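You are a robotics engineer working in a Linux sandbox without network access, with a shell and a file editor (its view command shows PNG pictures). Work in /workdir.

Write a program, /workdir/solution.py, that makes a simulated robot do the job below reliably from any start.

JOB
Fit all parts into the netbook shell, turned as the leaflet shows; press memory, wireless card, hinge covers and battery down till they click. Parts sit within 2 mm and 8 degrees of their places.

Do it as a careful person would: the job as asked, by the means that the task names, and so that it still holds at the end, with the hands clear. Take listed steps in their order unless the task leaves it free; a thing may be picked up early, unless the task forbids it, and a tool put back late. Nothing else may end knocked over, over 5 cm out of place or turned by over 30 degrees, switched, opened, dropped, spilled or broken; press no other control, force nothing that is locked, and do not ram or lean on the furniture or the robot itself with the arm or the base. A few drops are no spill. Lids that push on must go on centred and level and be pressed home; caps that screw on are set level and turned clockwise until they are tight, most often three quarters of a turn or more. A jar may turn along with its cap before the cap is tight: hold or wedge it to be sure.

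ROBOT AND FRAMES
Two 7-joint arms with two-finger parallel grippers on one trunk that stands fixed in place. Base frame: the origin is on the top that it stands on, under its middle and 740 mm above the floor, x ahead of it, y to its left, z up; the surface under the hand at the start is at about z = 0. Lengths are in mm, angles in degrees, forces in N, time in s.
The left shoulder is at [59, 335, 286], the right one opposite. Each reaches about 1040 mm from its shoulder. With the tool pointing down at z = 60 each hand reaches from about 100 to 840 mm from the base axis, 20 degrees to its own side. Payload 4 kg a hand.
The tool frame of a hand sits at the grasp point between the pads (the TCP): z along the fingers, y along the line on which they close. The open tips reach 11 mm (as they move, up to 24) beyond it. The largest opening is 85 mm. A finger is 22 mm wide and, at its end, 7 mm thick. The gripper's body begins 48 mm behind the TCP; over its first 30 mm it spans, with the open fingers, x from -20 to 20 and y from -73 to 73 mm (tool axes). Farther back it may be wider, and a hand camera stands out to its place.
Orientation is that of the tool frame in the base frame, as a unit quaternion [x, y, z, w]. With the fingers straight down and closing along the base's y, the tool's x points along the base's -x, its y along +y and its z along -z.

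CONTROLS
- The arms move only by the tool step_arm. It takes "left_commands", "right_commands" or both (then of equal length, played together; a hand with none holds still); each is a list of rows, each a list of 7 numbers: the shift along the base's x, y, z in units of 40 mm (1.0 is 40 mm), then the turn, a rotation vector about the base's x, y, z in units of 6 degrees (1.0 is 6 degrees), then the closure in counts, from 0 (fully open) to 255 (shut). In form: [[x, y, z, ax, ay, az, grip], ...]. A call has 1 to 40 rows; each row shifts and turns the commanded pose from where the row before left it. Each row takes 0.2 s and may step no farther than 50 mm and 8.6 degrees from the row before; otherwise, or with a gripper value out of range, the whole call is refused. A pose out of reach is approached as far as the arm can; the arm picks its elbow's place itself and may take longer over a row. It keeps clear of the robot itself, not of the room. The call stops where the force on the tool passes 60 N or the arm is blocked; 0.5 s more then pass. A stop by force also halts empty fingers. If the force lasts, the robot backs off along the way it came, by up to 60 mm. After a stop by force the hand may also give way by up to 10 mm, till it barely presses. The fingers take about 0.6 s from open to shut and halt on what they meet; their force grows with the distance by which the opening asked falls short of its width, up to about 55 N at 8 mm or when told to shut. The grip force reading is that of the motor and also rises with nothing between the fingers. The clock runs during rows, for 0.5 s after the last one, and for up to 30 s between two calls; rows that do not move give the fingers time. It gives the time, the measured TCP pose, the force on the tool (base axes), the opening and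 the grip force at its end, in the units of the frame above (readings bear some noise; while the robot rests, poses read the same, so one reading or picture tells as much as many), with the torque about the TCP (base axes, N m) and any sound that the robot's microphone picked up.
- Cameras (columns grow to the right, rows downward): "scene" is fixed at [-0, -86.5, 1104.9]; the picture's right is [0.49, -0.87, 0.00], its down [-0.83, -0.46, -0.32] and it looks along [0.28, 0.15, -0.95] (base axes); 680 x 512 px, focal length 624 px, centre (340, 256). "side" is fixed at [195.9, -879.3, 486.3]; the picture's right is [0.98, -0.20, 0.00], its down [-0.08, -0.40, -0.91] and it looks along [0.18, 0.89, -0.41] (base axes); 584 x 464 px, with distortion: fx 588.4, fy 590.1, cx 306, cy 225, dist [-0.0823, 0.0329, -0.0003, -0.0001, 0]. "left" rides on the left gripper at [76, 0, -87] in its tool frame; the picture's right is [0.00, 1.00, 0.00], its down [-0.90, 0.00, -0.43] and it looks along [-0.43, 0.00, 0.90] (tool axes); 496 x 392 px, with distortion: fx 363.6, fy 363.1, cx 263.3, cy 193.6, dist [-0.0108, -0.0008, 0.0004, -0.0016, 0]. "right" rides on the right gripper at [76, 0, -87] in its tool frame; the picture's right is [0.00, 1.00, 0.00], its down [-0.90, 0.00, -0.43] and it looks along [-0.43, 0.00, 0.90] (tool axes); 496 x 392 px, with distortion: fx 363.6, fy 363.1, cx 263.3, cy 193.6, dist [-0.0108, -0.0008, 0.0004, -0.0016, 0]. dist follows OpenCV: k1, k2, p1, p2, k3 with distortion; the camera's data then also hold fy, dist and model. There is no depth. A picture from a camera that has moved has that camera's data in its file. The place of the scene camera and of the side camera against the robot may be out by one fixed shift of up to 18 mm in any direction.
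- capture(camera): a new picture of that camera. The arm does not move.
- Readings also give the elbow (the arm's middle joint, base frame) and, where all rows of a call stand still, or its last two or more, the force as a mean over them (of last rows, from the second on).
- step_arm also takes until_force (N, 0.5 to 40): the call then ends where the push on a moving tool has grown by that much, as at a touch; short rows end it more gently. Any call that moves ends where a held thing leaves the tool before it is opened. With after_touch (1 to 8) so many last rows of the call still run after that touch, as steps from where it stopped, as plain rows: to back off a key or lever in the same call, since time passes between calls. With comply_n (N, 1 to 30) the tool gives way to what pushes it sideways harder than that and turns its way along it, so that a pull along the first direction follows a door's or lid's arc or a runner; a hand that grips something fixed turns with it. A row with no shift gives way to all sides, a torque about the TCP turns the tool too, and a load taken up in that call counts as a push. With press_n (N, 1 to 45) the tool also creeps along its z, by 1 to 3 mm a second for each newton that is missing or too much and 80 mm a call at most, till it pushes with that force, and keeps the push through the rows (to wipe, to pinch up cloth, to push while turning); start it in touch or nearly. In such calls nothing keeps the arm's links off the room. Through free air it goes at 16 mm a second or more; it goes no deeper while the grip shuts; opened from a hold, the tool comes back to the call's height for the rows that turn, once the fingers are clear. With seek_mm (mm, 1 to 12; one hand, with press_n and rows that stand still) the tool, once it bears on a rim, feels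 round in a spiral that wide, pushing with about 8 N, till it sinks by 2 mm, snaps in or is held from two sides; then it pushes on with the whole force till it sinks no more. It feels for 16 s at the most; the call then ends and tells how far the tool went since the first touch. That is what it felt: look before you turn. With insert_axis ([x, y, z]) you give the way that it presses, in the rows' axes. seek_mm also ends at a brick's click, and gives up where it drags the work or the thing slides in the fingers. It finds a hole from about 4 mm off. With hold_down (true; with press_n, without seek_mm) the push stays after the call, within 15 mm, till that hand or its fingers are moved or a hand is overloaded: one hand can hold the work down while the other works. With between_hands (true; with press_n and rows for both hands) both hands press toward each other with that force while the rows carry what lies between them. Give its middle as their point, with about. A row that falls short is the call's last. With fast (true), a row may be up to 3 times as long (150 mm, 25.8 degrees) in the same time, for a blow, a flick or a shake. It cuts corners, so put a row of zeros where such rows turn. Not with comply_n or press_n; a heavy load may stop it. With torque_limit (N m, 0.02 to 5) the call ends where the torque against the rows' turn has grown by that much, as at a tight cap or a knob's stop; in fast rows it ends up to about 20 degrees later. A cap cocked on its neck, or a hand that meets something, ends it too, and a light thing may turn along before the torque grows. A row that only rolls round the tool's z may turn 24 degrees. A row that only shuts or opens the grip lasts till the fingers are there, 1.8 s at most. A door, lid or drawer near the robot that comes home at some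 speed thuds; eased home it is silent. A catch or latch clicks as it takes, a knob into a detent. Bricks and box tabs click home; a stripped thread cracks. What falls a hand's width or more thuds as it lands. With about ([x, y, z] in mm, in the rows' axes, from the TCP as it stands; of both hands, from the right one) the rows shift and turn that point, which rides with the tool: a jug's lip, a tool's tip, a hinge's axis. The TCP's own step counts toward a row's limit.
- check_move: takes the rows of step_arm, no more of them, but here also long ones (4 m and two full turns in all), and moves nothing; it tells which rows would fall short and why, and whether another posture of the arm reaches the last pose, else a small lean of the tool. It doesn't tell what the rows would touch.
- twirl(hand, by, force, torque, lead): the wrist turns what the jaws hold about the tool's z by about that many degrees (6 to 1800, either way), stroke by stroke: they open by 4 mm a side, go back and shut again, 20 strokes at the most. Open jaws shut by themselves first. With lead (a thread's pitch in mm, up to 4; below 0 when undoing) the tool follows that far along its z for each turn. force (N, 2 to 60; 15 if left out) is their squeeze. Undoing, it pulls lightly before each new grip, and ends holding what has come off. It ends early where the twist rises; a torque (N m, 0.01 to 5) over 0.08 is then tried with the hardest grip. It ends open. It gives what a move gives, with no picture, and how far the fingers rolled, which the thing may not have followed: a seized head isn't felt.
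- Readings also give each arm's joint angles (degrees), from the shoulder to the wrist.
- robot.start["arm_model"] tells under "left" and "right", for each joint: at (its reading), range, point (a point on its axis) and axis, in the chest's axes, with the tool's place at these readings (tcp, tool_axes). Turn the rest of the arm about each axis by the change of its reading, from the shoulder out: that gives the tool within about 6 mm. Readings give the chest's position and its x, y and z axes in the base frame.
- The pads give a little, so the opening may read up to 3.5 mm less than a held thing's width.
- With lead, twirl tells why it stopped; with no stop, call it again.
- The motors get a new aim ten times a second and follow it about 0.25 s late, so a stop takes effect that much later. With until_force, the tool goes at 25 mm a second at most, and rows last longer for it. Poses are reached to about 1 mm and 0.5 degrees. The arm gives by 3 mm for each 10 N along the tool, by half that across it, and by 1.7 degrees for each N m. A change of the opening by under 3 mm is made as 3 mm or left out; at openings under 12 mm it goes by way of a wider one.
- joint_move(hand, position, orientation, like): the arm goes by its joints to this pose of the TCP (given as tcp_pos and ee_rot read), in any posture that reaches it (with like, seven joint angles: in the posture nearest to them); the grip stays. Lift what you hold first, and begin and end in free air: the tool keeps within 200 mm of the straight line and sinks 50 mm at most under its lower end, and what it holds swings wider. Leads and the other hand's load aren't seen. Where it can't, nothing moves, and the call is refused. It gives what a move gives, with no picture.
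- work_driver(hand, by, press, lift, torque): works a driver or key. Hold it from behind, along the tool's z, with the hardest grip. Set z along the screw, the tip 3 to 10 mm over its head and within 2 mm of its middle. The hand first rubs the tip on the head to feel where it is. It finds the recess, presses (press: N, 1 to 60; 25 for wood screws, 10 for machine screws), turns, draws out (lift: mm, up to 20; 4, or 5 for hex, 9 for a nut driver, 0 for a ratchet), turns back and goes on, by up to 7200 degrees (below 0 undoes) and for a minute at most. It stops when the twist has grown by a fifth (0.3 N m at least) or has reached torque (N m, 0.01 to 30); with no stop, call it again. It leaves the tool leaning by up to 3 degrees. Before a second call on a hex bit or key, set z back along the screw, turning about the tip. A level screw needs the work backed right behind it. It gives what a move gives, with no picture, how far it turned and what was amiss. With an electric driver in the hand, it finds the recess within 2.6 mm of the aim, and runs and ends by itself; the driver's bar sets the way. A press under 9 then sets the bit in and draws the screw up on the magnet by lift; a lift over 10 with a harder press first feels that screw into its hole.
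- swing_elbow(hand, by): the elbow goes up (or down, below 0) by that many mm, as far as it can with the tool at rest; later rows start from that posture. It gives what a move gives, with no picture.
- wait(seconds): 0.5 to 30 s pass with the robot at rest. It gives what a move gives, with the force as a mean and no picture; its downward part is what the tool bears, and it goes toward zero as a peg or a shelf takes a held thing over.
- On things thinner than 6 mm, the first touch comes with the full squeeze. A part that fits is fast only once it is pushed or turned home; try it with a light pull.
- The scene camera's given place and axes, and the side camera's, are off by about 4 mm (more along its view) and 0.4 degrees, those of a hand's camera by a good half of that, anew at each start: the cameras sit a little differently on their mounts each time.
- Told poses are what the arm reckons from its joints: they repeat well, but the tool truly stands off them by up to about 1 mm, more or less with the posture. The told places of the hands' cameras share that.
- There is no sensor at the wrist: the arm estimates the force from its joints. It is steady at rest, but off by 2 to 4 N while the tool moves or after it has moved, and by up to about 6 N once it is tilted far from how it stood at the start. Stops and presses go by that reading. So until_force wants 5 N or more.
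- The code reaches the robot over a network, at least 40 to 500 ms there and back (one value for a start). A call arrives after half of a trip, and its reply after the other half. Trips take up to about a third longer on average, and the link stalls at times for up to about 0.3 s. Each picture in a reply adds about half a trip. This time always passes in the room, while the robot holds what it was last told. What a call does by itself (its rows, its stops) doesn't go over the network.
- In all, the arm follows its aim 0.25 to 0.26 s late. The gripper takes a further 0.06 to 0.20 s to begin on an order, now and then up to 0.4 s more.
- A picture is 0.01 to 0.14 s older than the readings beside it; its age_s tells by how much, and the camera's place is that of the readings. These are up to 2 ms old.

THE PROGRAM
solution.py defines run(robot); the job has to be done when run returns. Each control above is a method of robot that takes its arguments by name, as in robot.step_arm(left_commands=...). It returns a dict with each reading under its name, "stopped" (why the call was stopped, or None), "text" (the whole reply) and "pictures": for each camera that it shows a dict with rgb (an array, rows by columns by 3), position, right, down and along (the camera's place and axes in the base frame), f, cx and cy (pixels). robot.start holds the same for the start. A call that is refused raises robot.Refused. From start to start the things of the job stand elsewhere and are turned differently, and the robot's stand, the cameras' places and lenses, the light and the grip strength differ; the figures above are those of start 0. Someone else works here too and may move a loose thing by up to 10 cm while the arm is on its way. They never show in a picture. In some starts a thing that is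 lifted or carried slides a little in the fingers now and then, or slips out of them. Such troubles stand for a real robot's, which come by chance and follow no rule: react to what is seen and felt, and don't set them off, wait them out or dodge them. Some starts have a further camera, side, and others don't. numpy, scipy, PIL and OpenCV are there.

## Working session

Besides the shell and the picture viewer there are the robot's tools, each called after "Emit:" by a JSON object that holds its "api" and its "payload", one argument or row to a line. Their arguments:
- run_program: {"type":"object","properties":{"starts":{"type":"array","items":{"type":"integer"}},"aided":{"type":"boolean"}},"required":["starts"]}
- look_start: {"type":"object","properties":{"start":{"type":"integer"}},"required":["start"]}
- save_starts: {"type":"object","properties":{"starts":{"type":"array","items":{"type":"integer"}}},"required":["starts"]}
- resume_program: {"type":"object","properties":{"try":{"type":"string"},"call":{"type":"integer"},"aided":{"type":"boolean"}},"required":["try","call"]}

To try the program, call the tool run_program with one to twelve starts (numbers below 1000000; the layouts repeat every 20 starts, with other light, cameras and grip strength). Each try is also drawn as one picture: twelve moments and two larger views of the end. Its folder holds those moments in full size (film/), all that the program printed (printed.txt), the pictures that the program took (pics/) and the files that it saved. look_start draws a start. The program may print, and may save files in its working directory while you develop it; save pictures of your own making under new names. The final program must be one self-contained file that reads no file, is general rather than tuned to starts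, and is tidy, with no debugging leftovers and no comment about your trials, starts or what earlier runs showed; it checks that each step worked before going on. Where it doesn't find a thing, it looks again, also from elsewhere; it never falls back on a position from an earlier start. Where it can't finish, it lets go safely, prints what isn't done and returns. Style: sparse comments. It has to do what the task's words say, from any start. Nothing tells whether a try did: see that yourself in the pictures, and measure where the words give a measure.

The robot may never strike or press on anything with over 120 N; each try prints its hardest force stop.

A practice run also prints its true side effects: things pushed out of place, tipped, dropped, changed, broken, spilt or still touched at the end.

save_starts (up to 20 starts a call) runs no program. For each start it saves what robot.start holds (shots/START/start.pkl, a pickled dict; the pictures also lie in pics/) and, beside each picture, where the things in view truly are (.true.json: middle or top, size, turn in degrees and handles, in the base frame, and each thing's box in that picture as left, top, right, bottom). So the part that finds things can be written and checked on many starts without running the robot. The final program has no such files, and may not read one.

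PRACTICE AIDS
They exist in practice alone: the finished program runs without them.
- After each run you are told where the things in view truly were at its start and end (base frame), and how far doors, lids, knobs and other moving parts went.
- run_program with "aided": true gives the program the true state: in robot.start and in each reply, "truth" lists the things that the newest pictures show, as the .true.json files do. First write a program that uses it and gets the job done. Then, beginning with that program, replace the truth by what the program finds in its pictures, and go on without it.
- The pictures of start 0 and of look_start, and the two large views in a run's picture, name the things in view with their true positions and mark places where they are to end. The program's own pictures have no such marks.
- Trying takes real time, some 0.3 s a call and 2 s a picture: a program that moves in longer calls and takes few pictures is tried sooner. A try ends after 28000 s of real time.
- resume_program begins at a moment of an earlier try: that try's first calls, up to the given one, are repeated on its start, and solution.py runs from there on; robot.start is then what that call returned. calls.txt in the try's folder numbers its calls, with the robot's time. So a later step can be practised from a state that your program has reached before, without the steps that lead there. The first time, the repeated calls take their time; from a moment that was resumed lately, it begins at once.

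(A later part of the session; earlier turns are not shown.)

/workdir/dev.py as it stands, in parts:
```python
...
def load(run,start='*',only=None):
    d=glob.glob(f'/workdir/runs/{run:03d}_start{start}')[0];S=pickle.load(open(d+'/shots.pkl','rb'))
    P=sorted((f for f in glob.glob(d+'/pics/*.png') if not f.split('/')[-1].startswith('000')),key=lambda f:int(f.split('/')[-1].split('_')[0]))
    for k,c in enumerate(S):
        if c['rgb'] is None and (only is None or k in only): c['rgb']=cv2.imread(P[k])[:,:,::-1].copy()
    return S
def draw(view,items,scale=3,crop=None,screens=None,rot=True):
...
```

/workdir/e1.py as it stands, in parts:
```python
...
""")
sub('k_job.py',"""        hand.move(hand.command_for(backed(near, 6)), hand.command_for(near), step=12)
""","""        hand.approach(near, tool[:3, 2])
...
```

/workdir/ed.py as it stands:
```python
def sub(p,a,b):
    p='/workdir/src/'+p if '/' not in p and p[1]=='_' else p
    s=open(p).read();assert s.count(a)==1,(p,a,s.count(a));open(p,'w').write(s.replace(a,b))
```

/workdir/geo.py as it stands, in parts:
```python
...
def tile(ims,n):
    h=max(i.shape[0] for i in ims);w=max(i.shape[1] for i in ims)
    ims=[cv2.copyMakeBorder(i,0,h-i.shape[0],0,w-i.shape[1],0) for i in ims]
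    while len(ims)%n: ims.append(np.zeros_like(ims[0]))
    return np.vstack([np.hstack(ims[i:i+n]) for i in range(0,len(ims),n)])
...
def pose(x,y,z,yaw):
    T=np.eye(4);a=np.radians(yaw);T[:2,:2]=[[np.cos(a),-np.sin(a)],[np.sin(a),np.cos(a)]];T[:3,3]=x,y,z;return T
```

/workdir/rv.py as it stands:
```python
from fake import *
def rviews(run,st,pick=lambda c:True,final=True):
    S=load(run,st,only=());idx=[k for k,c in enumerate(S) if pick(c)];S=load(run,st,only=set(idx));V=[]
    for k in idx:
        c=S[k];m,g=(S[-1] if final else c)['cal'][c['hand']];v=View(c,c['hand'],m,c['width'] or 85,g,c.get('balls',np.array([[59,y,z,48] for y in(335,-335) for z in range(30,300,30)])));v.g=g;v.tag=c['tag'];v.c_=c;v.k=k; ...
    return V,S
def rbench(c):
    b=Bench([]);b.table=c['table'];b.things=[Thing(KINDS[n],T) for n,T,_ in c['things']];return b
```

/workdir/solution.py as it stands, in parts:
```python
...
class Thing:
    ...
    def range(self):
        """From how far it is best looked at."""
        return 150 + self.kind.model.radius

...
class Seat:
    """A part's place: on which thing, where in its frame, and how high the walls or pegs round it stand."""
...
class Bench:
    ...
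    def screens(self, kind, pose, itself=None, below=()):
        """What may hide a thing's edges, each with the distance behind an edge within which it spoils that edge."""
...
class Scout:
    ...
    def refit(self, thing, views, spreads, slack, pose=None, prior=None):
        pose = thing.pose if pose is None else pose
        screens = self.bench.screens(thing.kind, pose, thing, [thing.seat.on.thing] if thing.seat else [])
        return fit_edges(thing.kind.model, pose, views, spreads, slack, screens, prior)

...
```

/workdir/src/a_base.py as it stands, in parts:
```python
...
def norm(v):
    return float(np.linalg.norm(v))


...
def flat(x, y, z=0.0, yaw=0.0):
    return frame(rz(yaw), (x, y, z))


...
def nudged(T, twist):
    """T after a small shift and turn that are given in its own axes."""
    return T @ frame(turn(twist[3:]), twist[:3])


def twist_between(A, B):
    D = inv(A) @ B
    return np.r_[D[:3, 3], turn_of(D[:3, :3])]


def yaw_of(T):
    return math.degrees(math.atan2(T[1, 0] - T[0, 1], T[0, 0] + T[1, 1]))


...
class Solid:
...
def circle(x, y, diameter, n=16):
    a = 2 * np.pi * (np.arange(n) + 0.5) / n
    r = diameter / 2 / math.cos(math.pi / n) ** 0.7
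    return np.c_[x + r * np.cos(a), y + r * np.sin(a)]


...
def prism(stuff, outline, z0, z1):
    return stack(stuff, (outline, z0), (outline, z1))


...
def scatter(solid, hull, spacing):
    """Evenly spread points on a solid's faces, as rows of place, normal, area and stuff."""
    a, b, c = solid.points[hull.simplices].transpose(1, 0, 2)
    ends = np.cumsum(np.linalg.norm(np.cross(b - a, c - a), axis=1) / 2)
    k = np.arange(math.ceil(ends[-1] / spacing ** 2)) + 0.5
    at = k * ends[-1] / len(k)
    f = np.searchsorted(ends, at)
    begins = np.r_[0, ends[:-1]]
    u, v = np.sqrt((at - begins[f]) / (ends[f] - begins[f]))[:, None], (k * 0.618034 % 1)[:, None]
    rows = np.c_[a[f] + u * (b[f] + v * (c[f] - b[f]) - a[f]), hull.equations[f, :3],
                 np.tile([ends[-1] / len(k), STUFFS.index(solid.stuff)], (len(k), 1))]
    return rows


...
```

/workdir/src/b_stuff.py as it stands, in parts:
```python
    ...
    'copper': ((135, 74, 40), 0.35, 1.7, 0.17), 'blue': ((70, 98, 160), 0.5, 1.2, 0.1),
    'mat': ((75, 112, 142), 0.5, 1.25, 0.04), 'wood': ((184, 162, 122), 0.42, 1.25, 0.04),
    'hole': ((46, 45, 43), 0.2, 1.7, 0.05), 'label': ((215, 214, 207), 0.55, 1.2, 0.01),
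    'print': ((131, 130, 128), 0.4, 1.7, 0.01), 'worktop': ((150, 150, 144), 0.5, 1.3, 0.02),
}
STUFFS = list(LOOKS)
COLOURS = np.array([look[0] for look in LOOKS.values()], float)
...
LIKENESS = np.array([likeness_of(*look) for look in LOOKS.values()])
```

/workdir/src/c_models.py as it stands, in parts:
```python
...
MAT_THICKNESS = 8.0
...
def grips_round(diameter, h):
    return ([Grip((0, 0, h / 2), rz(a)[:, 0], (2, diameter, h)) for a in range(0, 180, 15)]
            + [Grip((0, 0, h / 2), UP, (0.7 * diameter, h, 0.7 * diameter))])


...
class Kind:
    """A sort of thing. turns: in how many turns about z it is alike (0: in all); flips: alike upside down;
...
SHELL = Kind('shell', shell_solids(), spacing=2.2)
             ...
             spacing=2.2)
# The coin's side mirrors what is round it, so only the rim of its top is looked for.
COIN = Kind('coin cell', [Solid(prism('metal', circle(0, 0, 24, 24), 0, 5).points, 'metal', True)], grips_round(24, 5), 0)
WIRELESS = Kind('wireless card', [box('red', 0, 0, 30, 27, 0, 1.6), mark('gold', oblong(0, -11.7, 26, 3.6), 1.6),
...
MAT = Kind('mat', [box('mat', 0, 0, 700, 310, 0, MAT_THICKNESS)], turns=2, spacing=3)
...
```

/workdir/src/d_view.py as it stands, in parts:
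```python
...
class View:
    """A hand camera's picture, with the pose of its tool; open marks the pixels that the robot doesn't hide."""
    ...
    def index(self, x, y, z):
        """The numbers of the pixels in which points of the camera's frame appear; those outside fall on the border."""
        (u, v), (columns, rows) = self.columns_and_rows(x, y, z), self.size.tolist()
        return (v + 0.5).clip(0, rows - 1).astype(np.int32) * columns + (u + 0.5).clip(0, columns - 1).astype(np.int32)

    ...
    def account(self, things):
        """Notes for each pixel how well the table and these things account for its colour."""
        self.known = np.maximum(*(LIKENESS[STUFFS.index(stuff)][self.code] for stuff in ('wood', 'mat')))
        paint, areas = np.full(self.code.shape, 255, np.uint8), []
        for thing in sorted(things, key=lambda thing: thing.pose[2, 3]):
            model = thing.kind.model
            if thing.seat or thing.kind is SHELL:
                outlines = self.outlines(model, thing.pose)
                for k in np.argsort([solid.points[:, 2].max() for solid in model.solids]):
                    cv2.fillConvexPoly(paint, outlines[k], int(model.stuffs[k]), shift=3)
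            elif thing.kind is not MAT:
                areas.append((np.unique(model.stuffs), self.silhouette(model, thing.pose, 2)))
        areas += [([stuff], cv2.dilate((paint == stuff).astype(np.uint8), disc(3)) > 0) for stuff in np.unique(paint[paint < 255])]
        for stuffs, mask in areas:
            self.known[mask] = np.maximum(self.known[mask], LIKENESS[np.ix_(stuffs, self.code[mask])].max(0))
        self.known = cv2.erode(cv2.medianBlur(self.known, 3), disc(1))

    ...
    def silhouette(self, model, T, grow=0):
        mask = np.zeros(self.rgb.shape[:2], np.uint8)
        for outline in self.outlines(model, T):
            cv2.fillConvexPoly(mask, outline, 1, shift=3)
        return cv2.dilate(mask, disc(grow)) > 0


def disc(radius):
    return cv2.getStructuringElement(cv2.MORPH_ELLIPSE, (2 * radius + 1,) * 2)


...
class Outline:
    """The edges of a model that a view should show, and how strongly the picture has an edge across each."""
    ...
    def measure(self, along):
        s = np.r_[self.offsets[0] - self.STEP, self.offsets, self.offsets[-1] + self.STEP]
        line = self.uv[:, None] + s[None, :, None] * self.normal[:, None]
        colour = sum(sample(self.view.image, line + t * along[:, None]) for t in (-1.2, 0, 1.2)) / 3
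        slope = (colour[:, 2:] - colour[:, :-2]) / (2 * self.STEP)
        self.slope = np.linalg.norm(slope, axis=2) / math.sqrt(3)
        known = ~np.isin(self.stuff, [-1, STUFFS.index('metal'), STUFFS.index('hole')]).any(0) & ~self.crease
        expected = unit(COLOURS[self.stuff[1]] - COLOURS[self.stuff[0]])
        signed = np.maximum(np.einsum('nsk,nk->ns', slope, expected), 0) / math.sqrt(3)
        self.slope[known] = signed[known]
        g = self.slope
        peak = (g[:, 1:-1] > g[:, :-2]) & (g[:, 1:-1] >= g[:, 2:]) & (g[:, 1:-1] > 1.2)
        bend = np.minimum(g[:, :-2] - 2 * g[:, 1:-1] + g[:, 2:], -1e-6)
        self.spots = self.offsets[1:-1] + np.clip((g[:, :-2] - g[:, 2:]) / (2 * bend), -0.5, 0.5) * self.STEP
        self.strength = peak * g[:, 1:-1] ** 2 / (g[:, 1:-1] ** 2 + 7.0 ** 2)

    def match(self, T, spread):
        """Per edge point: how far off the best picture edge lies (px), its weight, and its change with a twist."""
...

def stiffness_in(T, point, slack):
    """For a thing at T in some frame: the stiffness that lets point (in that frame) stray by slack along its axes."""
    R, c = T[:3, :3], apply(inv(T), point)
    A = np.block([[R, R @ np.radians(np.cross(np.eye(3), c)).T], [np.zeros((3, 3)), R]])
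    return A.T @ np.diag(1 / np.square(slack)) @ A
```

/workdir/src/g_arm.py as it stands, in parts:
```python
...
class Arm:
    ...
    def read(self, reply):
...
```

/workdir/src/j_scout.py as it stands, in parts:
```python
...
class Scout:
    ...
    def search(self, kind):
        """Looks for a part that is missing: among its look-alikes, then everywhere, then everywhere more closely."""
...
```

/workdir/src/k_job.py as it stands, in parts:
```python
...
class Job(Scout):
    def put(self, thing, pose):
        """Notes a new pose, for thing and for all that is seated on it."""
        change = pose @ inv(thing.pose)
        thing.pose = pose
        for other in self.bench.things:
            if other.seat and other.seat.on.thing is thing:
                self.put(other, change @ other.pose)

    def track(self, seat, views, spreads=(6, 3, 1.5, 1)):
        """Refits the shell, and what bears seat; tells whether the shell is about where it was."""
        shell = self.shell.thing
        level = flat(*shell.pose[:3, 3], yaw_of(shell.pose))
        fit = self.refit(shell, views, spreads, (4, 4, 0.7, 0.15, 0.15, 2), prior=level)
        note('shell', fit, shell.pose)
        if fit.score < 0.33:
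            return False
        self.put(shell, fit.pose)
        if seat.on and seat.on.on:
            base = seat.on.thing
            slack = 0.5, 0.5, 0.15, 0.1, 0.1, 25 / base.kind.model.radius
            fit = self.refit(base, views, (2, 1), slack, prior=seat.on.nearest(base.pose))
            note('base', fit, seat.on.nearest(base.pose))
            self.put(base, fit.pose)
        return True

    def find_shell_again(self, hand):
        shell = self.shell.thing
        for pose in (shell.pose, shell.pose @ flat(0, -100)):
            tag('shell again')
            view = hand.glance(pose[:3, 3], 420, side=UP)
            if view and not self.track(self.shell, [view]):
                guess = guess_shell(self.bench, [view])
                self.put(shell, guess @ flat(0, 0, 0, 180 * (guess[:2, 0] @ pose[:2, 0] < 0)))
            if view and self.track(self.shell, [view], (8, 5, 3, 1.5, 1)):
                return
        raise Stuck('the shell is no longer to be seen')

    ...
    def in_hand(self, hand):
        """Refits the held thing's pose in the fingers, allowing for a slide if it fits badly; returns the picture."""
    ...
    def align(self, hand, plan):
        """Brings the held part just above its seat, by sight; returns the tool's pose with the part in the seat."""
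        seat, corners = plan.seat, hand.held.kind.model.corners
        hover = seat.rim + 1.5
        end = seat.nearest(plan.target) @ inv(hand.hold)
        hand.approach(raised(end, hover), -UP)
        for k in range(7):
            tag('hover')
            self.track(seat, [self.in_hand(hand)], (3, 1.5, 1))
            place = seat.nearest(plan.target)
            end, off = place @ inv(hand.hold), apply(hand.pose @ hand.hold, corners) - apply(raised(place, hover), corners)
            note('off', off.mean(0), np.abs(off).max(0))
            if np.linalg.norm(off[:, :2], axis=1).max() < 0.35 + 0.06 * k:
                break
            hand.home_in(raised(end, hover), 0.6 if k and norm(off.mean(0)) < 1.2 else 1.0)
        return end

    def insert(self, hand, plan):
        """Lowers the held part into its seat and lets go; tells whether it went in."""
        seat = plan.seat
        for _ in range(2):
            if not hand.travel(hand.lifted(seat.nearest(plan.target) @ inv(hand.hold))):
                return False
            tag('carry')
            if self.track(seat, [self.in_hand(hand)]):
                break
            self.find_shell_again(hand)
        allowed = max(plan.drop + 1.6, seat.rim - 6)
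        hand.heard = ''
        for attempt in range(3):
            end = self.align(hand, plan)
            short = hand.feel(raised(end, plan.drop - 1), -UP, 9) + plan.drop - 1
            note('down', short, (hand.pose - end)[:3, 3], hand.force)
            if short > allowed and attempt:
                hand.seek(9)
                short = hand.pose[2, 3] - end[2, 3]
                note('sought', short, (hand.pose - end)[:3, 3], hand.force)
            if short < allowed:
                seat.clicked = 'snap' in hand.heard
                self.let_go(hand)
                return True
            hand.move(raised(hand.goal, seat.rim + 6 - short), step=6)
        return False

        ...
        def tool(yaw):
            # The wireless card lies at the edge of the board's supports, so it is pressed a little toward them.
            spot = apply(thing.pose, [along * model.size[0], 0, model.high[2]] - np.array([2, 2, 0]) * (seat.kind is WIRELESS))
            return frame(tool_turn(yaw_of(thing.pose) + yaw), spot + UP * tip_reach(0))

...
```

View /workdir/v/ih.png

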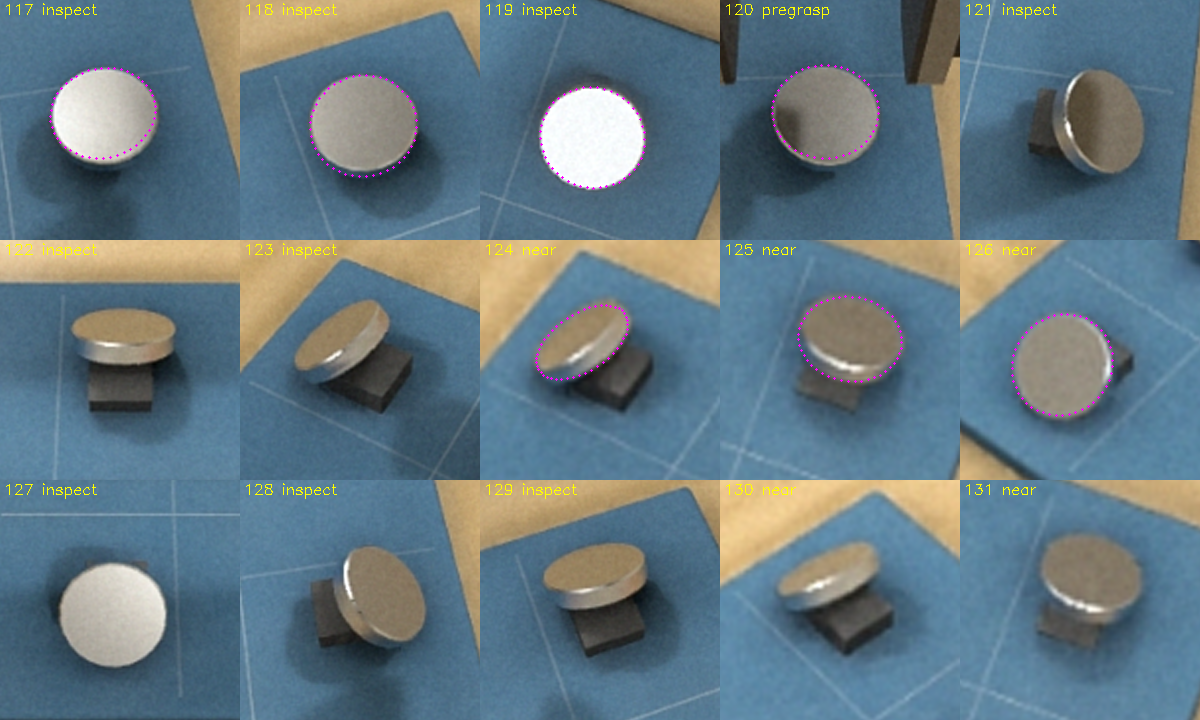

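```bash
cd /workdir && export OMP_NUM_THREADS=1 OPENBLAS_NUM_THREADS=1 && python - <<'EOF'
import glob,re
for f in sorted(glob.glob('runs/01[45]_start*/log.txt')):
    L=open(f).read().split('\n');kind=None;out=[]
    for i,l in enumerate(L):
        m=re.match(r'PLAN (.*?) [\(N]',l)
        if m: kind=m[1]
        if l.startswith('at grasp') and kind=='drive buffer':
            s=''
            for j in (2,3,5):
                m=re.search(r'g(\d+) .* w (\S+) (\S+)',L[i+j])
                if m: s+=' g%s w%s f%s'%m.groups() if j==2 else ' w%s f%s'%m.groups()[1:]
            t=' '.join(L[i+1:i+9]);out.append('z%.1f'%float(l.split('[')[1].split()[2])+s+(' NT' if 'NOT TAKEN' in t else '')+(' SL' if 'SLIPPED' in t else ''))
    print(f[5:-8],' | '.join(out)[:600])
EOF
```

```text
014_start0 z-0.2 g247 w7.0 f45.8 w7.0 f46.5 w7.0 f46.8 | z0.2 g247 w6.7 f45.6 w6.7 f45.8 w6.7 f45.7
014_start2 z-0.2 g247 w6.8 f57.3 w6.8 f58.0 w6.8 f58.0 | z-0.3 g247 w6.8 f24.7 w6.8 f24.6 w6.8 f24.8 | z-0.1 g247 w6.8 f52.3 w6.8 f51.9 w6.8 f52.7 | z0.1 g247 w6.4 f50.3 w6.4 f49.8 w6.4 f50.2 | z-0.3 g247 w6.4 f55.5 w6.4 f55.3 w6.4 f55.4 | z-0.2 g247 w6.8 f55.2 w6.8 f54.8 w6.8 f55.4 | z0.0 g247 w6.8 f52.0 w6.8 f51.7 w6.8 f51.4 | z-0.3 g247 w6.8 f53.9 w6.8 f53.2 w6.8 f53.5 | z0.2 g247 w6.8 f45.0 w6.8 f45.6 w6.8 f45.9 | z0.3 g247 w2.8 f0.1 w18.8 f0.1 w18.8 f0.1 NT | z0.1 g247 w3.2 f0.1 w19.2 f0.1 w19.2 f0.0 NT | z0.1 g247 w6.8 f54.9 w6.8 f54.7 w6.8 f54.7 | z-0.3 g247 w7.2 f28.5 w7.2 f28.7 w7.2 f28.7 | z-0.
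014_start4 z0.2 g247 w7.1 f51.9 w7.1 f51.9 w7.1 f52.0 | z-0.1 g247 w7.1 f49.9 w7.1 f50.4 w7.1 f49.9
014_start6 z0.5 g247 w6.9 f46.5 w6.9 f46.6 w6.9 f46.7 | z-0.0 g247 w6.9 f45.7 w6.9 f45.8 w6.9 f45.6 | z-0.1 g247 w7.1 f46.2 w7.1 f46.1 w7.1 f46.1
015_start1 z-0.0 g229 w7.9 f13.8 w7.9 f14.1 w7.9 f14.6 | z-0.1 g229 w9.1 f5.1 w9.1 f4.7 w9.1 f4.7
015_start10 z0.2 g229 w8.0 f16.7 w8.0 f15.2 w8.0 f15.8 | z-0.3 g229 w9.1 f4.5 w9.1 f4.8 w9.1 f4.4
015_start11 z-0.7 g229 w7.6 f16.8 w7.6 f16.8 w7.6 f17.1 | z0.1 g229 w8.9 f3.8 w18.8 f0.0 w18.8 f0.1 NT | z-0.3 g229 w9.6 f3.6 w19.1 f0.1 w19.1 f0.0 NT | z-0.2 g229 w8.9 f4.4 w8.9 f4.8 w8.9 f4.2
015_start12 z-0.2 g229 w9.6 f2.3 w14.5 f0.0 w14.5 f0.0 NT | z0.1 g229 w9.6 f3.0 w15.2 f0.1 w15.2 f0.1 NT | z-0.2 g229 w8.9 f3.3 w15.2 f0.2 w15.2 f0.0 NT | z0.2 g229 w9.2 f3.6 w14.9 f0.1 w14.9 f0.0 NT | z-0.4 g229 w9.2 f1.1 w13.9 f0.0 w13.9 f0.1 NT | z-0.8 g229 w8.9 f4.6 w8.9 f3.7 w8.9 f4.2 | z0.3 g229 w7.9 f15.0 w7.9 f14.8 w7.9 f15.1 | z-0.1 g229 w9.2 f4.0 w9.2 f3.6 w9.2 f3.9 | z0.2 g229 w7.9 f13.3 w7.9 f13.7 w7.9 f13.0
015_start13 z-4.8 g199 w18.9 f0.0 w18.9 f0.1 NT | z-5.0 g199 w18.9 f0.1 w18.9 f0.0 NT | z0.4 g229 w8.1 f16.5 w8.1 f16.3 w8.1 f16.5 | z-0.2 g229 w9.2 f2.2 w18.5 f0.0 w18.5 f0.0 NT | z-0.2 g229 w7.8 f24.8 w7.8 f24.7 w7.8 f25.3 | z-0.3 g229 w9.2 f6.4 w9.2 f6.6 w9.2 f6.0 | z0.1 g229 w8.1 f16.0 w9.2 f0.0 w9.2 f0.0 SL | z-0.1 g229 w8.9 f4.6 w8.9 f4.5 w8.9 f4.7 | z-0.0 g229 w9.2 f5.4 w9.2 f5.7 w9.2 f5.2 | z-0.6 g229 w9.2 f4.9 w9.2 f5.4 w9.2 f4.9
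015_start14 z-0.1 g229 w9.4 f5.4 w9.4 f5.3 w9.4 f5.3 | z0.1 g229 w7.9 f14.0 w7.9 f14.3 w7.6 f12.9
015_start15 z-0.5 g229 w9.3 f3.7 w19.2 f0.3 w19.2 f0.1 NT | z0.1 g229 w9.3 f3.8 w19.2 f0.1 w19.2 f0.0 NT | z0.5 g229 w9.3 f3.6 w18.9 f0.0 w18.9 f0.1 NT | z-0.2 g229 w8.0 f13.7 w8.0 f13.2 w8.0 f13.1 | z0.3 g229 w7.7 f14.8 w7.7 f14.9 w7.7 f14.5
015_start3 z-0.0 g229 w9.2 f6.0 w9.2 f5.6 w9.2 f6.2 | z0.3 g229 w7.2 f18.5 w7.2 f18.7 w7.2 f17.8
015_start5 z-0.2 g229 w9.6 f3.6 w19.1 f0.0 w19.1 f0.0 NT | z-0.5 g229 w7.9 f11.3 w7.9 f11.7 w7.9 f12.3 | z0.2 g229 w7.9 f12.2 w7.9 f12.1 w7.9 f11.7
015_start7 z0.1 g229 w9.1 f5.0 w9.1 f5.1 w9.1 f5.2 | z-0.2 g229 w9.6 f3.7 w18.4 f0.1 w18.4 f0.1 NT | z0.2 g229 w9.1 f5.2 w9.1 f4.5 w9.1 f4.5
015_start8 z-0.1 g229 w9.1 f3.7 w19.2 f0.1 w19.2 f0.1 NT | z-0.4 g229 w7.6 f19.0 w7.6 f18.5 w7.6 f18.3 | z-0.0 g229 w8.0 f15.1 w8.0 f15.0 w8.0 f14.7
015_start9 z0.0 g229 w9.5 f5.1 w9.5 f5.0 w9.5 f4.9 | z0.3 g229 w7.5 f19.7 w7.5 f20.0 w7.5 f19.4
```

```bash
cd /workdir && export OMP_NUM_THREADS=1 OPENBLAS_NUM_THREADS=1 && grep -n -A28 "FILL heat sink" runs/015_start1/log.txt | cut -c1-170 | sed 's/ q \[.*\]//' | grep -v check; grep -h "study heat" runs/01[45]_start*/log.txt | cut -c1-140 | sed 's/array//;s/  */ /g' | head -20
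```

```text
982:==== FILL heat sink
984-  #618 t982 step r 8 g1 [476.4, -37.8, 91.8] F [-0.8, -2.3, 0.0] w 84.7 0.0  
985-  #619 pic 153 right inspect heat sink
987-  #621 t987 step r 18 g1 [482.7, -39.4, 92.2] F [-0.8, -1.5, -0.4] w 84.7 0.1  
988-  #622 pic 154 right inspect heat sink
990-  #624 t991 step r 14 g1 [484.2, -62.0, 88.2] F [-0.9, -0.3, 0.4] w 84.7 0.1  
991-  #625 pic 155 right inspect heat sink
992-study heat sink 3 ('heat sink', array([478.72, -40.67,  14.55]), 0, 'c0.68 e0.59 q1.24')
993-PLAN heat sink ('right', 96, np.float64(1.4), 34, 4.0, 0.0, 'seat', array([-2.  ,  0.  , 25.34]), 0, 0)
995-  #627 t994 step r 5 g130 [478.7, -37.7, 63.7] F [-0.4, -0.7, 0.3] w 41.5 0.1  
996-  #628 t996 swin r 0 g [479.0, -37.7, 63.9] F [-0.5, -1.0, -0.4] w 41.5 0.0 {'hand': 'right', 'by': 16.958484133601473} 
998-  #630 pic 156 right pregrasp
999-touch up heat sink s0.56 n710 [-0.04 -0.02 -0.02  0.   -0.01 -0.05]
1000-touch up heat sink s0.56 n169 [-0.46 -0.02 -0.85  0.01  0.02 -0.18]
1001-  #631 t999 step r 9 g130 [478.4, -39.0, 38.2] F [-1.8, -2.1, 0.7] w 41.5 0.0 {'until_force': 12} 
1002-  #632 t1001 step r 5 g130 [478.1, -38.5, 39.5] F [-1.0, -1.7, -0.7] w 41.5 0.0 {'until_force': 12} 
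1003-  #633 t1003 step r 5 g130 [478.6, -38.4, 37.4] F [-1.0, -3.1, 6.7] w 42.0 1.4 {'until_force': 8} 
1004-at grasp [ 0.09 -0.38 -4.37  0.08 -0.11 -0.12]
1005-  #634 t1004 step r 1 g130 [478.6, -38.4, 37.3] F [-0.9, -3.1, 6.8] w 42.0 0.9  
1006-  #635 t1004 step r 1 g130 [478.6, -38.4, 37.3] F [-0.9, -3.1, 6.8] w 42.0 1.4  
1007-  #636 t1006 step r 5 g130 [477.3, -38.3, 62.9] F [-1.8, -0.9, -0.9] w 41.5 0.0  
1008-NOT TAKEN
1010-  #638 t1008 step r 4 g1 [479.9, -43.3, 91.5] F [-0.7, -0.6, -0.9] w 84.7 0.0  
study heat sink 3 ('heat sink', ([415.21, 186.69, 14. ]), 0, 'c0.76 e0.64 q1.38')
study heat sink 3 ('heat sink', ([323.03, 211.74, 13.43]), 0, 'c0.65 e0.60 q1.25')
study heat sink 3 ('heat sink', ([372.8 , 161.74, 14.41]), 0, 'c0.66 e0.58 q1.23')
study heat sink 3 ('heat sink', ([380.29, 85.48, 14.38]), 0, 'c0.73 e0.59 q1.32')
study heat sink 3 ('heat sink', ([478.72, -40.67, 14.55]), 0, 'c0.68 e0.59 q1.24')
study heat sink 3 ('heat sink', ([478.57, -40.67, 14.55]), 0, 'c0.65 e0.55 q1.15')
study heat sink 3 ('heat sink', ([444.51, 125.04, 14.32]), 0, 'c0.54 e0.63 q1.17')
study heat sink 3 ('heat sink', ([371.33, 161.75, 14.29]), 0, 'c0.63 e0.62 q1.24')
study heat sink 3 ('heat sink', ([322.33, 212.06, 14.1 ]), 0, 'c0.64 e0.68 q1.32')
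study heat sink 3 ('heat sink', ([372.69, 212.62, 13.89]), 0, 'c0.75 e0.59 q1.35')
study heat sink 3 ('heat sink', ([366.92, 142.61, 14.1 ]), 0, 'c0.70 e0.61 q1.30')
study heat sink 3 ('heat sink', ([372.1 , -37.64, 14.54]), 0, 'c0.66 e0.56 q1.22')
study heat sink 3 ('heat sink', ([371.89, 211.41, 13.86]), 0, 'c0.67 e0.70 q1.37')
study heat sink 3 ('heat sink', ([372.14, 212.08, 14.04]), 0, 'c0.65 e0.67 q1.32')
study heat sink 3 ('heat sink', ([323.59, 112.6 , 15.4 ]), 0, 'c0.66 e0.55 q1.20')
study heat sink 3 ('heat sink', ([326.47, 191.17, 14.11]), 0, 'c0.65 e0.68 q1.33')
study heat sink 3 ('heat sink', ([372.72, 212.08, 14.4 ]), 0, 'c0.69 e0.60 q1.29')
```

```bash
cd /workdir && mkdir -p old/m15 && cp src/*.py solution.py old/m15/
cat > e2.py <<'EOF'
from ed import sub
sub('a_base.py', '''    """Evenly spread points on a solid's faces, as rows of place, normal, area and stuff."""
    a, b, c = solid.points[hull.simplices].transpose(1, 0, 2)
''', '''    """Evenly spread points on a solid's faces, as rows of place, normal, area and stuff."""
    shown = hull.simplices.min(1) >= solid.mark * len(solid.points) // 2
    a, b, c = solid.points[hull.simplices[shown]].transpose(1, 0, 2)
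''')
sub('a_base.py', '''    rows = np.c_[a[f] + u * (b[f] + v * (c[f] - b[f]) - a[f]), hull.equations[f, :3],
                 np.tile([ends[-1] / len(k), STUFFS.index(solid.stuff)], (len(k), 1))]
    return rows
''', '''    return np.c_[a[f] + u * (b[f] + v * (c[f] - b[f]) - a[f]), hull.equations[shown][f, :3],
                 np.tile([ends[-1] / len(k), STUFFS.index(solid.stuff)], (len(k), 1))]
''')
sub('b_stuff.py', "'wood': ((184, 162, 122), 0.42, 1.25, 0.04),", "'wood': ((186, 160, 117), 0.42, 1.25, 0.05),")
sub('b_stuff.py', """'worktop': ((150, 150, 144), 0.5, 1.3, 0.02),
""", """'worktop': ((150, 150, 144), 0.5, 1.3, 0.02),
    'mirror': ((172, 163, 146), 0.4, 1.5, 0.12),
""")
sub('c_models.py', """# The coin's side mirrors what is round it, so only the rim of its top is looked for.
COIN = Kind('coin cell', [Solid(prism('metal', circle(0, 0, 24, 24), 0, 5).points, 'metal', True)], grips_round(24, 5), 0)""",
"""# The coin's side mirrors the ground, so only its top is looked for.
COIN = Kind('coin cell', [Solid(prism('mirror', circle(0, 0, 24, 24), 0, 5).points, 'mirror', True)], grips_round(24, 5), 0)""")
sub('d_view.py', "[-1, STUFFS.index('metal'), STUFFS.index('hole')]", "[-1, *map(STUFFS.index, ('metal', 'mirror', 'hole'))]")
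sub('d_view.py', """        self.known = np.maximum(*(LIKENESS[STUFFS.index(stuff)][self.code] for stuff in ('wood', 'mat')))
        paint, areas""", """        wood, mat = (LIKENESS[STUFFS.index(stuff)][self.code] for stuff in ('wood', 'mat'))
        paint, areas""")
sub('d_view.py', """            elif thing.kind is not MAT:
                areas.append((np.unique(model.stuffs), self.silhouette(model, thing.pose, 2)))
""", """            elif thing.kind is MAT:
                wood[cv2.erode(self.silhouette(model, thing.pose).astype(np.uint8), disc(6)) > 0] = 0
            else:
                areas.append((np.unique(model.stuffs), self.silhouette(model, thing.pose, 2)))
        self.known = np.maximum(wood, mat)
""")
sub('d_view.py', '''def stiffness_in(''', '''def likeliest(model, T, views, screens):
    """The flat pose within a few mm of T in which most edges meet picture edges; a fit alone may take a neighbouring one."""
    steps = np.arange(-6, 6.1, 0.5)
    twists = np.array([[x, y, 0, 0, 0, yaw] for x in steps for y in steps for yaw in np.arange(-2, 2.1, 0.25)])
    total = np.zeros(len(twists))
    for view in views:
        outline = Outline(view, model, T, 20, screens(view))
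        if len(outline.points):
            merit = ndimage.gaussian_filter1d(outline.strength, 2, axis=1) * np.where(outline.crease, 0.5, 1.0)[:, None]
            at = (outline.match(T, 1)[2] @ twists.T - outline.offsets[1]) / Outline.STEP + 0.5
            total += np.take_along_axis(merit, at.clip(0, merit.shape[1] - 1).astype(int), 1).sum(0)
    return nudged(T, twists[np.argmax((total + 1e-6) / (1 + np.square(twists * [1, 1, 0, 0, 0, 2]).sum(1) / 250))])


def stiffness_in(''')
sub('k_job.py', '''    def track(self, seat, views, spreads=(6, 3, 1.5, 1)):
        """Refits the shell, and what bears seat; tells whether the shell is about where it was."""
        shell = self.shell.thing
        level = flat(*shell.pose[:3, 3], yaw_of(shell.pose))
        fit = self.refit(shell, views, spreads, (4, 4, 0.7, 0.15, 0.15, 2), prior=level)
''', '''    def track(self, seat, views):
        """Refits the shell, and what bears seat; tells whether the shell is about where it was."""
        shell = self.shell.thing
        level = flat(*shell.pose[:2, 3], self.bench.table + MAT_THICKNESS, yaw_of(shell.pose))
        start = likeliest(SHELL.model, level, views, self.bench.screens(SHELL, level, shell))
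        fit = self.refit(shell, views, (2, 1), (1, 1, 0.6, 0.15, 0.15, 0.5), start)
''')
sub('k_job.py', '''                self.put(shell, guess @ flat(0, 0, 0, 180 * (guess[:2, 0] @ pose[:2, 0] < 0)))
            if view and self.track(self.shell, [view], (8, 5, 3, 1.5, 1)):
''', '''                guess = guess @ flat(0, 0, 0, 180 * (guess[:2, 0] @ pose[:2, 0] < 0))
                self.put(shell, self.refit(shell, [view], (8, 5, 3), (8, 8, 0.6, 0.1, 0.1, 4), guess).pose)
            if view and self.track(self.shell, [view]):
''')
sub('k_job.py', "self.track(seat, [self.in_hand(hand)], (3, 1.5, 1))", "self.track(seat, [self.in_hand(hand)])")
EOF
python e2.py; cat ed.py; cat > t20.py <<'EOF'
# t20.py run starts : replays track with a perturbed start
from rv import *
run=int(sys.argv[1]);rng=np.random.default_rng(1)
for st in map(int,sys.argv[2:]):
    S=load(run,st,only=());ks=[k for k,c in enumerate(S[:-1]) if c['tag'] in('carry','press') or (c['tag']=='hover' and S[k-1]['tag']=='carry')]
    S=load(run,st,only=set(ks));D=[];t0=time.time()
    for k in ks:
        c=S[k];m,g=c['cal'][c['hand']];v=View(c,c['hand'],m,c['width'] or 85,g,np.array([[59,y,z,48] for y in(335,-335) for z in range(30,300,30)]));b=rbench(c)
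        after=S[k+1]['things'][0][1];name='-'
        if c['hold']:
            h=c['hold'][0];name=h[0]
            i=min((i for i,x in enumerate(c['things']) if x[0]==h[0] and not x[2]),key=lambda i:norm((S[k+1]['things'][i][1]-v.tool@h[1])[:3,3]) if i<len(S[k+1]['things']) else 999)
            b.things[i].pose=v.tool@h[1]
        j=Job.__new__(Job);j.bench=b;j.shell=Seat(SHELL,None,0,0,0,0);j.shell.thing=b.things[0];res=[]
        for d in((0,0,0),(*rng.uniform(-3,3,2),rng.uniform(-.7,.7))):
            b.things[0].pose=c['things'][0][1]@flat(d[0],d[1],0,d[2]);ok=j.track(j.shell,[v]);T=b.things[0].pose
            res.append((twist_between(after,T)[[0,1,2,5]],j.refit(b.things[0],[v],(1,),(.01,)*6).score))
        s0=j.refit(b.things[0],[v],(1,),(.01,)*6,after).score
        D.append(np.r_[res[0][0],T[2,3]-b.table-8])
        if any(norm(r[0][:2])>.7 or abs(r[0][3])>.3 for r in res): print('  ',k,c['tag'],name,'s0 %.2f'%s0,*['%s %.2f'%r for r in res])
    D=np.array(D);print(st,len(D),'mean',D.mean(0),'sd',D.std(0),'%.1fs'%((time.time()-t0)/len(D)/2),flush=True)
EOF
export OMP_NUM_THREADS=1 OPENBLAS_NUM_THREADS=1; (python t20.py 15 9 7 1 3 5 8 > v/o1.txt 2>&1 &  python t20.py 15 14 10 11 12 13 15 > v/o2.txt 2>&1; wait); cat v/o1.txt v/o2.txt
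```

```text
def sub(p,a,b):
    p='/workdir/src/'+p if '/' not in p and p[1]=='_' else p
    s=open(p).read();assert s.count(a)==1,(p,a,s.count(a));open(p,'w').write(s.replace(a,b))
   105 carry main board s0 0.54 [-0.02 -3.07  0.08  0.04] 0.63 [-0.04 -3.04  0.1   0.06] 0.63
   106 hover main board s0 0.45 [ 0.04 -3.21 -0.08 -0.05] 0.64 [-0.   -3.16 -0.01 -0.03] 0.64
   122 carry main board s0 0.51 [-0.21 -2.    2.52  0.15] 0.58 [-0.15 -1.99  2.52  0.13] 0.58
   123 hover main board s0 0.43 [-1.03 -1.79  2.49  0.01] 0.52 [ 2.3   2.61 -0.21 -0.08] 0.07
   138 carry main board s0 0.59 [-0.84  0.9   2.01 -0.06] 0.79 [-0.88  0.89  1.99 -0.07] 0.79
   139 hover main board s0 0.52 [-1.17  0.94  1.71  0.01] 0.71 [-1.09  1.    1.78  0.04] 0.71
9 47 mean [-0.07 -0.2   0.09 -0.    0.23] sd [0.26 0.76 0.66 0.03 0.4 ] 0.2s
   103 hover main board s0 0.63 [-0.81 -0.12 -0.35  0.02] 0.64 [-0.81 -0.13 -0.35  0.01] 0.64
   194 carry battery s0 0.62 [-0.   -0.39  0.33  0.28] 0.63 [ 0.22  0.96  0.19 -1.1 ] 0.38
   195 hover battery s0 0.79 [ 0.   -0.01  0.07  0.  ] 0.79 [-0.92 -0.03  0.19  0.01] 0.77
   222 press - s0 0.65 [ 0.83  0.    0.14 -0.01] 0.65 [ 0.83  0.    0.14 -0.01] 0.65
7 51 mean [ 0.01 -0.01 -0.06 -0.    0.14] sd [0.17 0.07 0.11 0.05 0.21] 0.2s
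   214 press - s0 0.46 [-0.05 -0.1  -0.15 -0.03] 0.45 [ 0.03 -3.21 -0.13  0.03] 0.47
1 43 mean [-0.01 -0.02 -0.08 -0.    0.23] sd [0.07 0.07 0.09 0.02 0.17] 0.2s
   226 press - s0 0.64 [-0.02  0.07 -0.05 -0.08] 0.66 [ 0.8   0.07  0.03 -0.09] 0.67
3 43 mean [-0.    0.01  0.01 -0.   -0.  ] sd [0.03 0.03 0.07 0.02 0.17] 0.2s
   130 hover memory module s0 0.72 [ 0.81  0.   -0.13  0.02] 0.77 [ 0.79  0.01 -0.13  0.03] 0.77
   216 press - s0 0.67 [ 0.78  0.   -0.07  0.01] 0.67 [ 0.03  0.03 -0.19 -0.02] 0.68
5 43 mean [ 0.04  0.   -0.05 -0.    0.15] sd [0.17 0.03 0.11 0.02 0.23] 0.2s
   111 hover main board s0 0.63 [-0.8  -0.05 -0.23  0.02] 0.65 [-0.81 -0.05 -0.23  0.02] 0.65
   213 press - s0 0.65 [-0.01  0.05 -0.12 -0.06] 0.66 [ 0.81  0.06 -0.1  -0.07] 0.66
8 43 mean [-0.03  0.   -0.03 -0.01  0.04] sd [0.13 0.04 0.09 0.02 0.19] 0.2s
   116 carry main board s0 0.35 [-0.58 -3.05  0.08 -0.55] 0.40 [-0.44 -2.98  0.28 -0.61] 0.42
   117 hover main board s0 0.45 [-1.5  -3.93 -1.39  0.09] 0.46 [-1.34 -3.85 -1.21  0.03] 0.46
   132 carry main board s0 0.59 [-0.02 -3.62 -1.11  0.05] 0.64 [-0.02 -3.61 -1.11  0.05] 0.64
   133 hover main board s0 0.53 [-0.   -3.3  -0.31  0.  ] 0.70 [ 0.   -3.31 -0.3  -0.01] 0.70
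   239 carry battery s0 0.76 [ 0.82 -0.56 -0.97 -0.17] 0.75 [ 0.84 -0.47 -0.97 -0.25] 0.76
   249 press - s0 0.72 [-0.76  0.22 -1.02 -0.02] 0.72 [-0.71  0.2  -0.98 -0.02] 0.71
   251 press - s0 0.65 [-0.    0.05 -0.18 -0.03] 0.63 [ 0.88  0.03 -0.05 -0.04] 0.58
14 45 mean [-0.04 -0.34 -0.25 -0.01  0.4 ] sd [0.31 0.99 0.35 0.09 0.23] 0.2s
   198 hover battery s0 0.81 [ 0.03  0.   -0.04 -0.01] 0.81 [ 0.07 -3.21 -0.15  0.14] 0.28
   208 press - s0 0.66 [ 0.83  0.03  0.16 -0.06] 0.67 [ 0.85  0.03  0.15 -0.06] 0.67
10 43 mean [ 0.03  0.01 -0.   -0.    0.05] sd [0.13 0.02 0.05 0.01 0.16] 0.2s
   112 carry main board s0 0.65 [-0.78 -0.03 -0.15 -0.17] 0.58 [-0.78 -0.04 -0.15 -0.17] 0.59
   113 hover main board s0 0.56 [-0.75 -0.16 -0.41  0.05] 0.56 [-0.76 -0.14 -0.4   0.06] 0.56
   305 hover battery s0 0.66 [-0.    0.01 -0.1  -0.01] 0.66 [ 0.89  0.03 -0.14 -0.03] 0.64
11 41 mean [-0.05 -0.01 -0.09 -0.01  0.16] sd [0.17 0.08 0.14 0.04 0.21] 0.2s
   256 carry battery s0 0.64 [ 0.28  1.46  0.49 -0.99] 0.43 [ 0.38  1.46  0.61 -0.93] 0.46
   257 hover battery s0 0.76 [-0.   -0.01  0.12  0.01] 0.76 [ 0.82 -0.01  0.19  0.01] 0.71
   266 press - s0 0.60 [ 0.   -0.01  0.1  -0.  ] 0.59 [ 0.88 -0.01  0.13 -0.01] 0.58
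12 43 mean [ 0.01  0.03  0.02 -0.02  0.02] sd [0.07 0.22 0.1  0.15 0.19] 0.2s
   209 hover main board s0 0.56 [-0.8  -0.08 -0.29  0.03] 0.60 [-0.79 -0.08 -0.29  0.03] 0.60
   290 carry hinge cover s0 0.67 [-0.    0.04 -0.07 -0.  ] 0.67 [-0.01 -2.89 -0.16  0.01] 0.58
   311 carry battery s0 0.56 [-0.04  1.    1.04  0.21] 0.43 [ 0.78  0.7   1.17 -0.15] 0.39
   312 hover battery s0 0.36 [ 0.49  1.31  1.37 -1.38] 0.74 [-0.49 -3.56  1.26 -1.35] 0.60
   321 press - s0 0.62 [ 0.83 -0.    0.14 -0.01] 0.62 [ 0.79 -0.01  0.14  0.01] 0.63
13 41 mean [ 0.02  0.06 -0.   -0.03  0.24] sd [0.2  0.25 0.29 0.22 0.25] 0.2s
   232 carry battery s0 0.73 [ 0.03 -0.08 -0.14  0.01] 0.73 [ 0.01  0.86 -0.03  0.84] 0.42
15 43 mean [ 0.02 -0.01 -0.02  0.    0.03] sd [0.09 0.02 0.06 0.01 0.17] 0.2s
```

```bash
cd /workdir && export OMP_NUM_THREADS=1 OPENBLAS_NUM_THREADS=1 && cat > m24.py <<'EOF'
from rv import *
ims=[]
for st,k in((7,103),(10,208)):
    S=load(15,st,only={k});c=S[k];m,g=c['cal'][c['hand']];v=View(c,c['hand'],m,c['width'] or 85,g);b=rbench(c);T=S[k+1]['things'][0][1]
    if c['hold']:
        h=c['hold'][0];th=[t for t in b.things if t.kind.name==h[0]][0];th.pose=v.tool@h[1]
    ims.append(draw(v,[(SHELL.model,T)],2,screens=b.screens(SHELL,T,b.things[0])))
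cv2.imwrite('v/a.png',np.hstack(ims))
EOF
python m24.py
```

```text
(no output)
```

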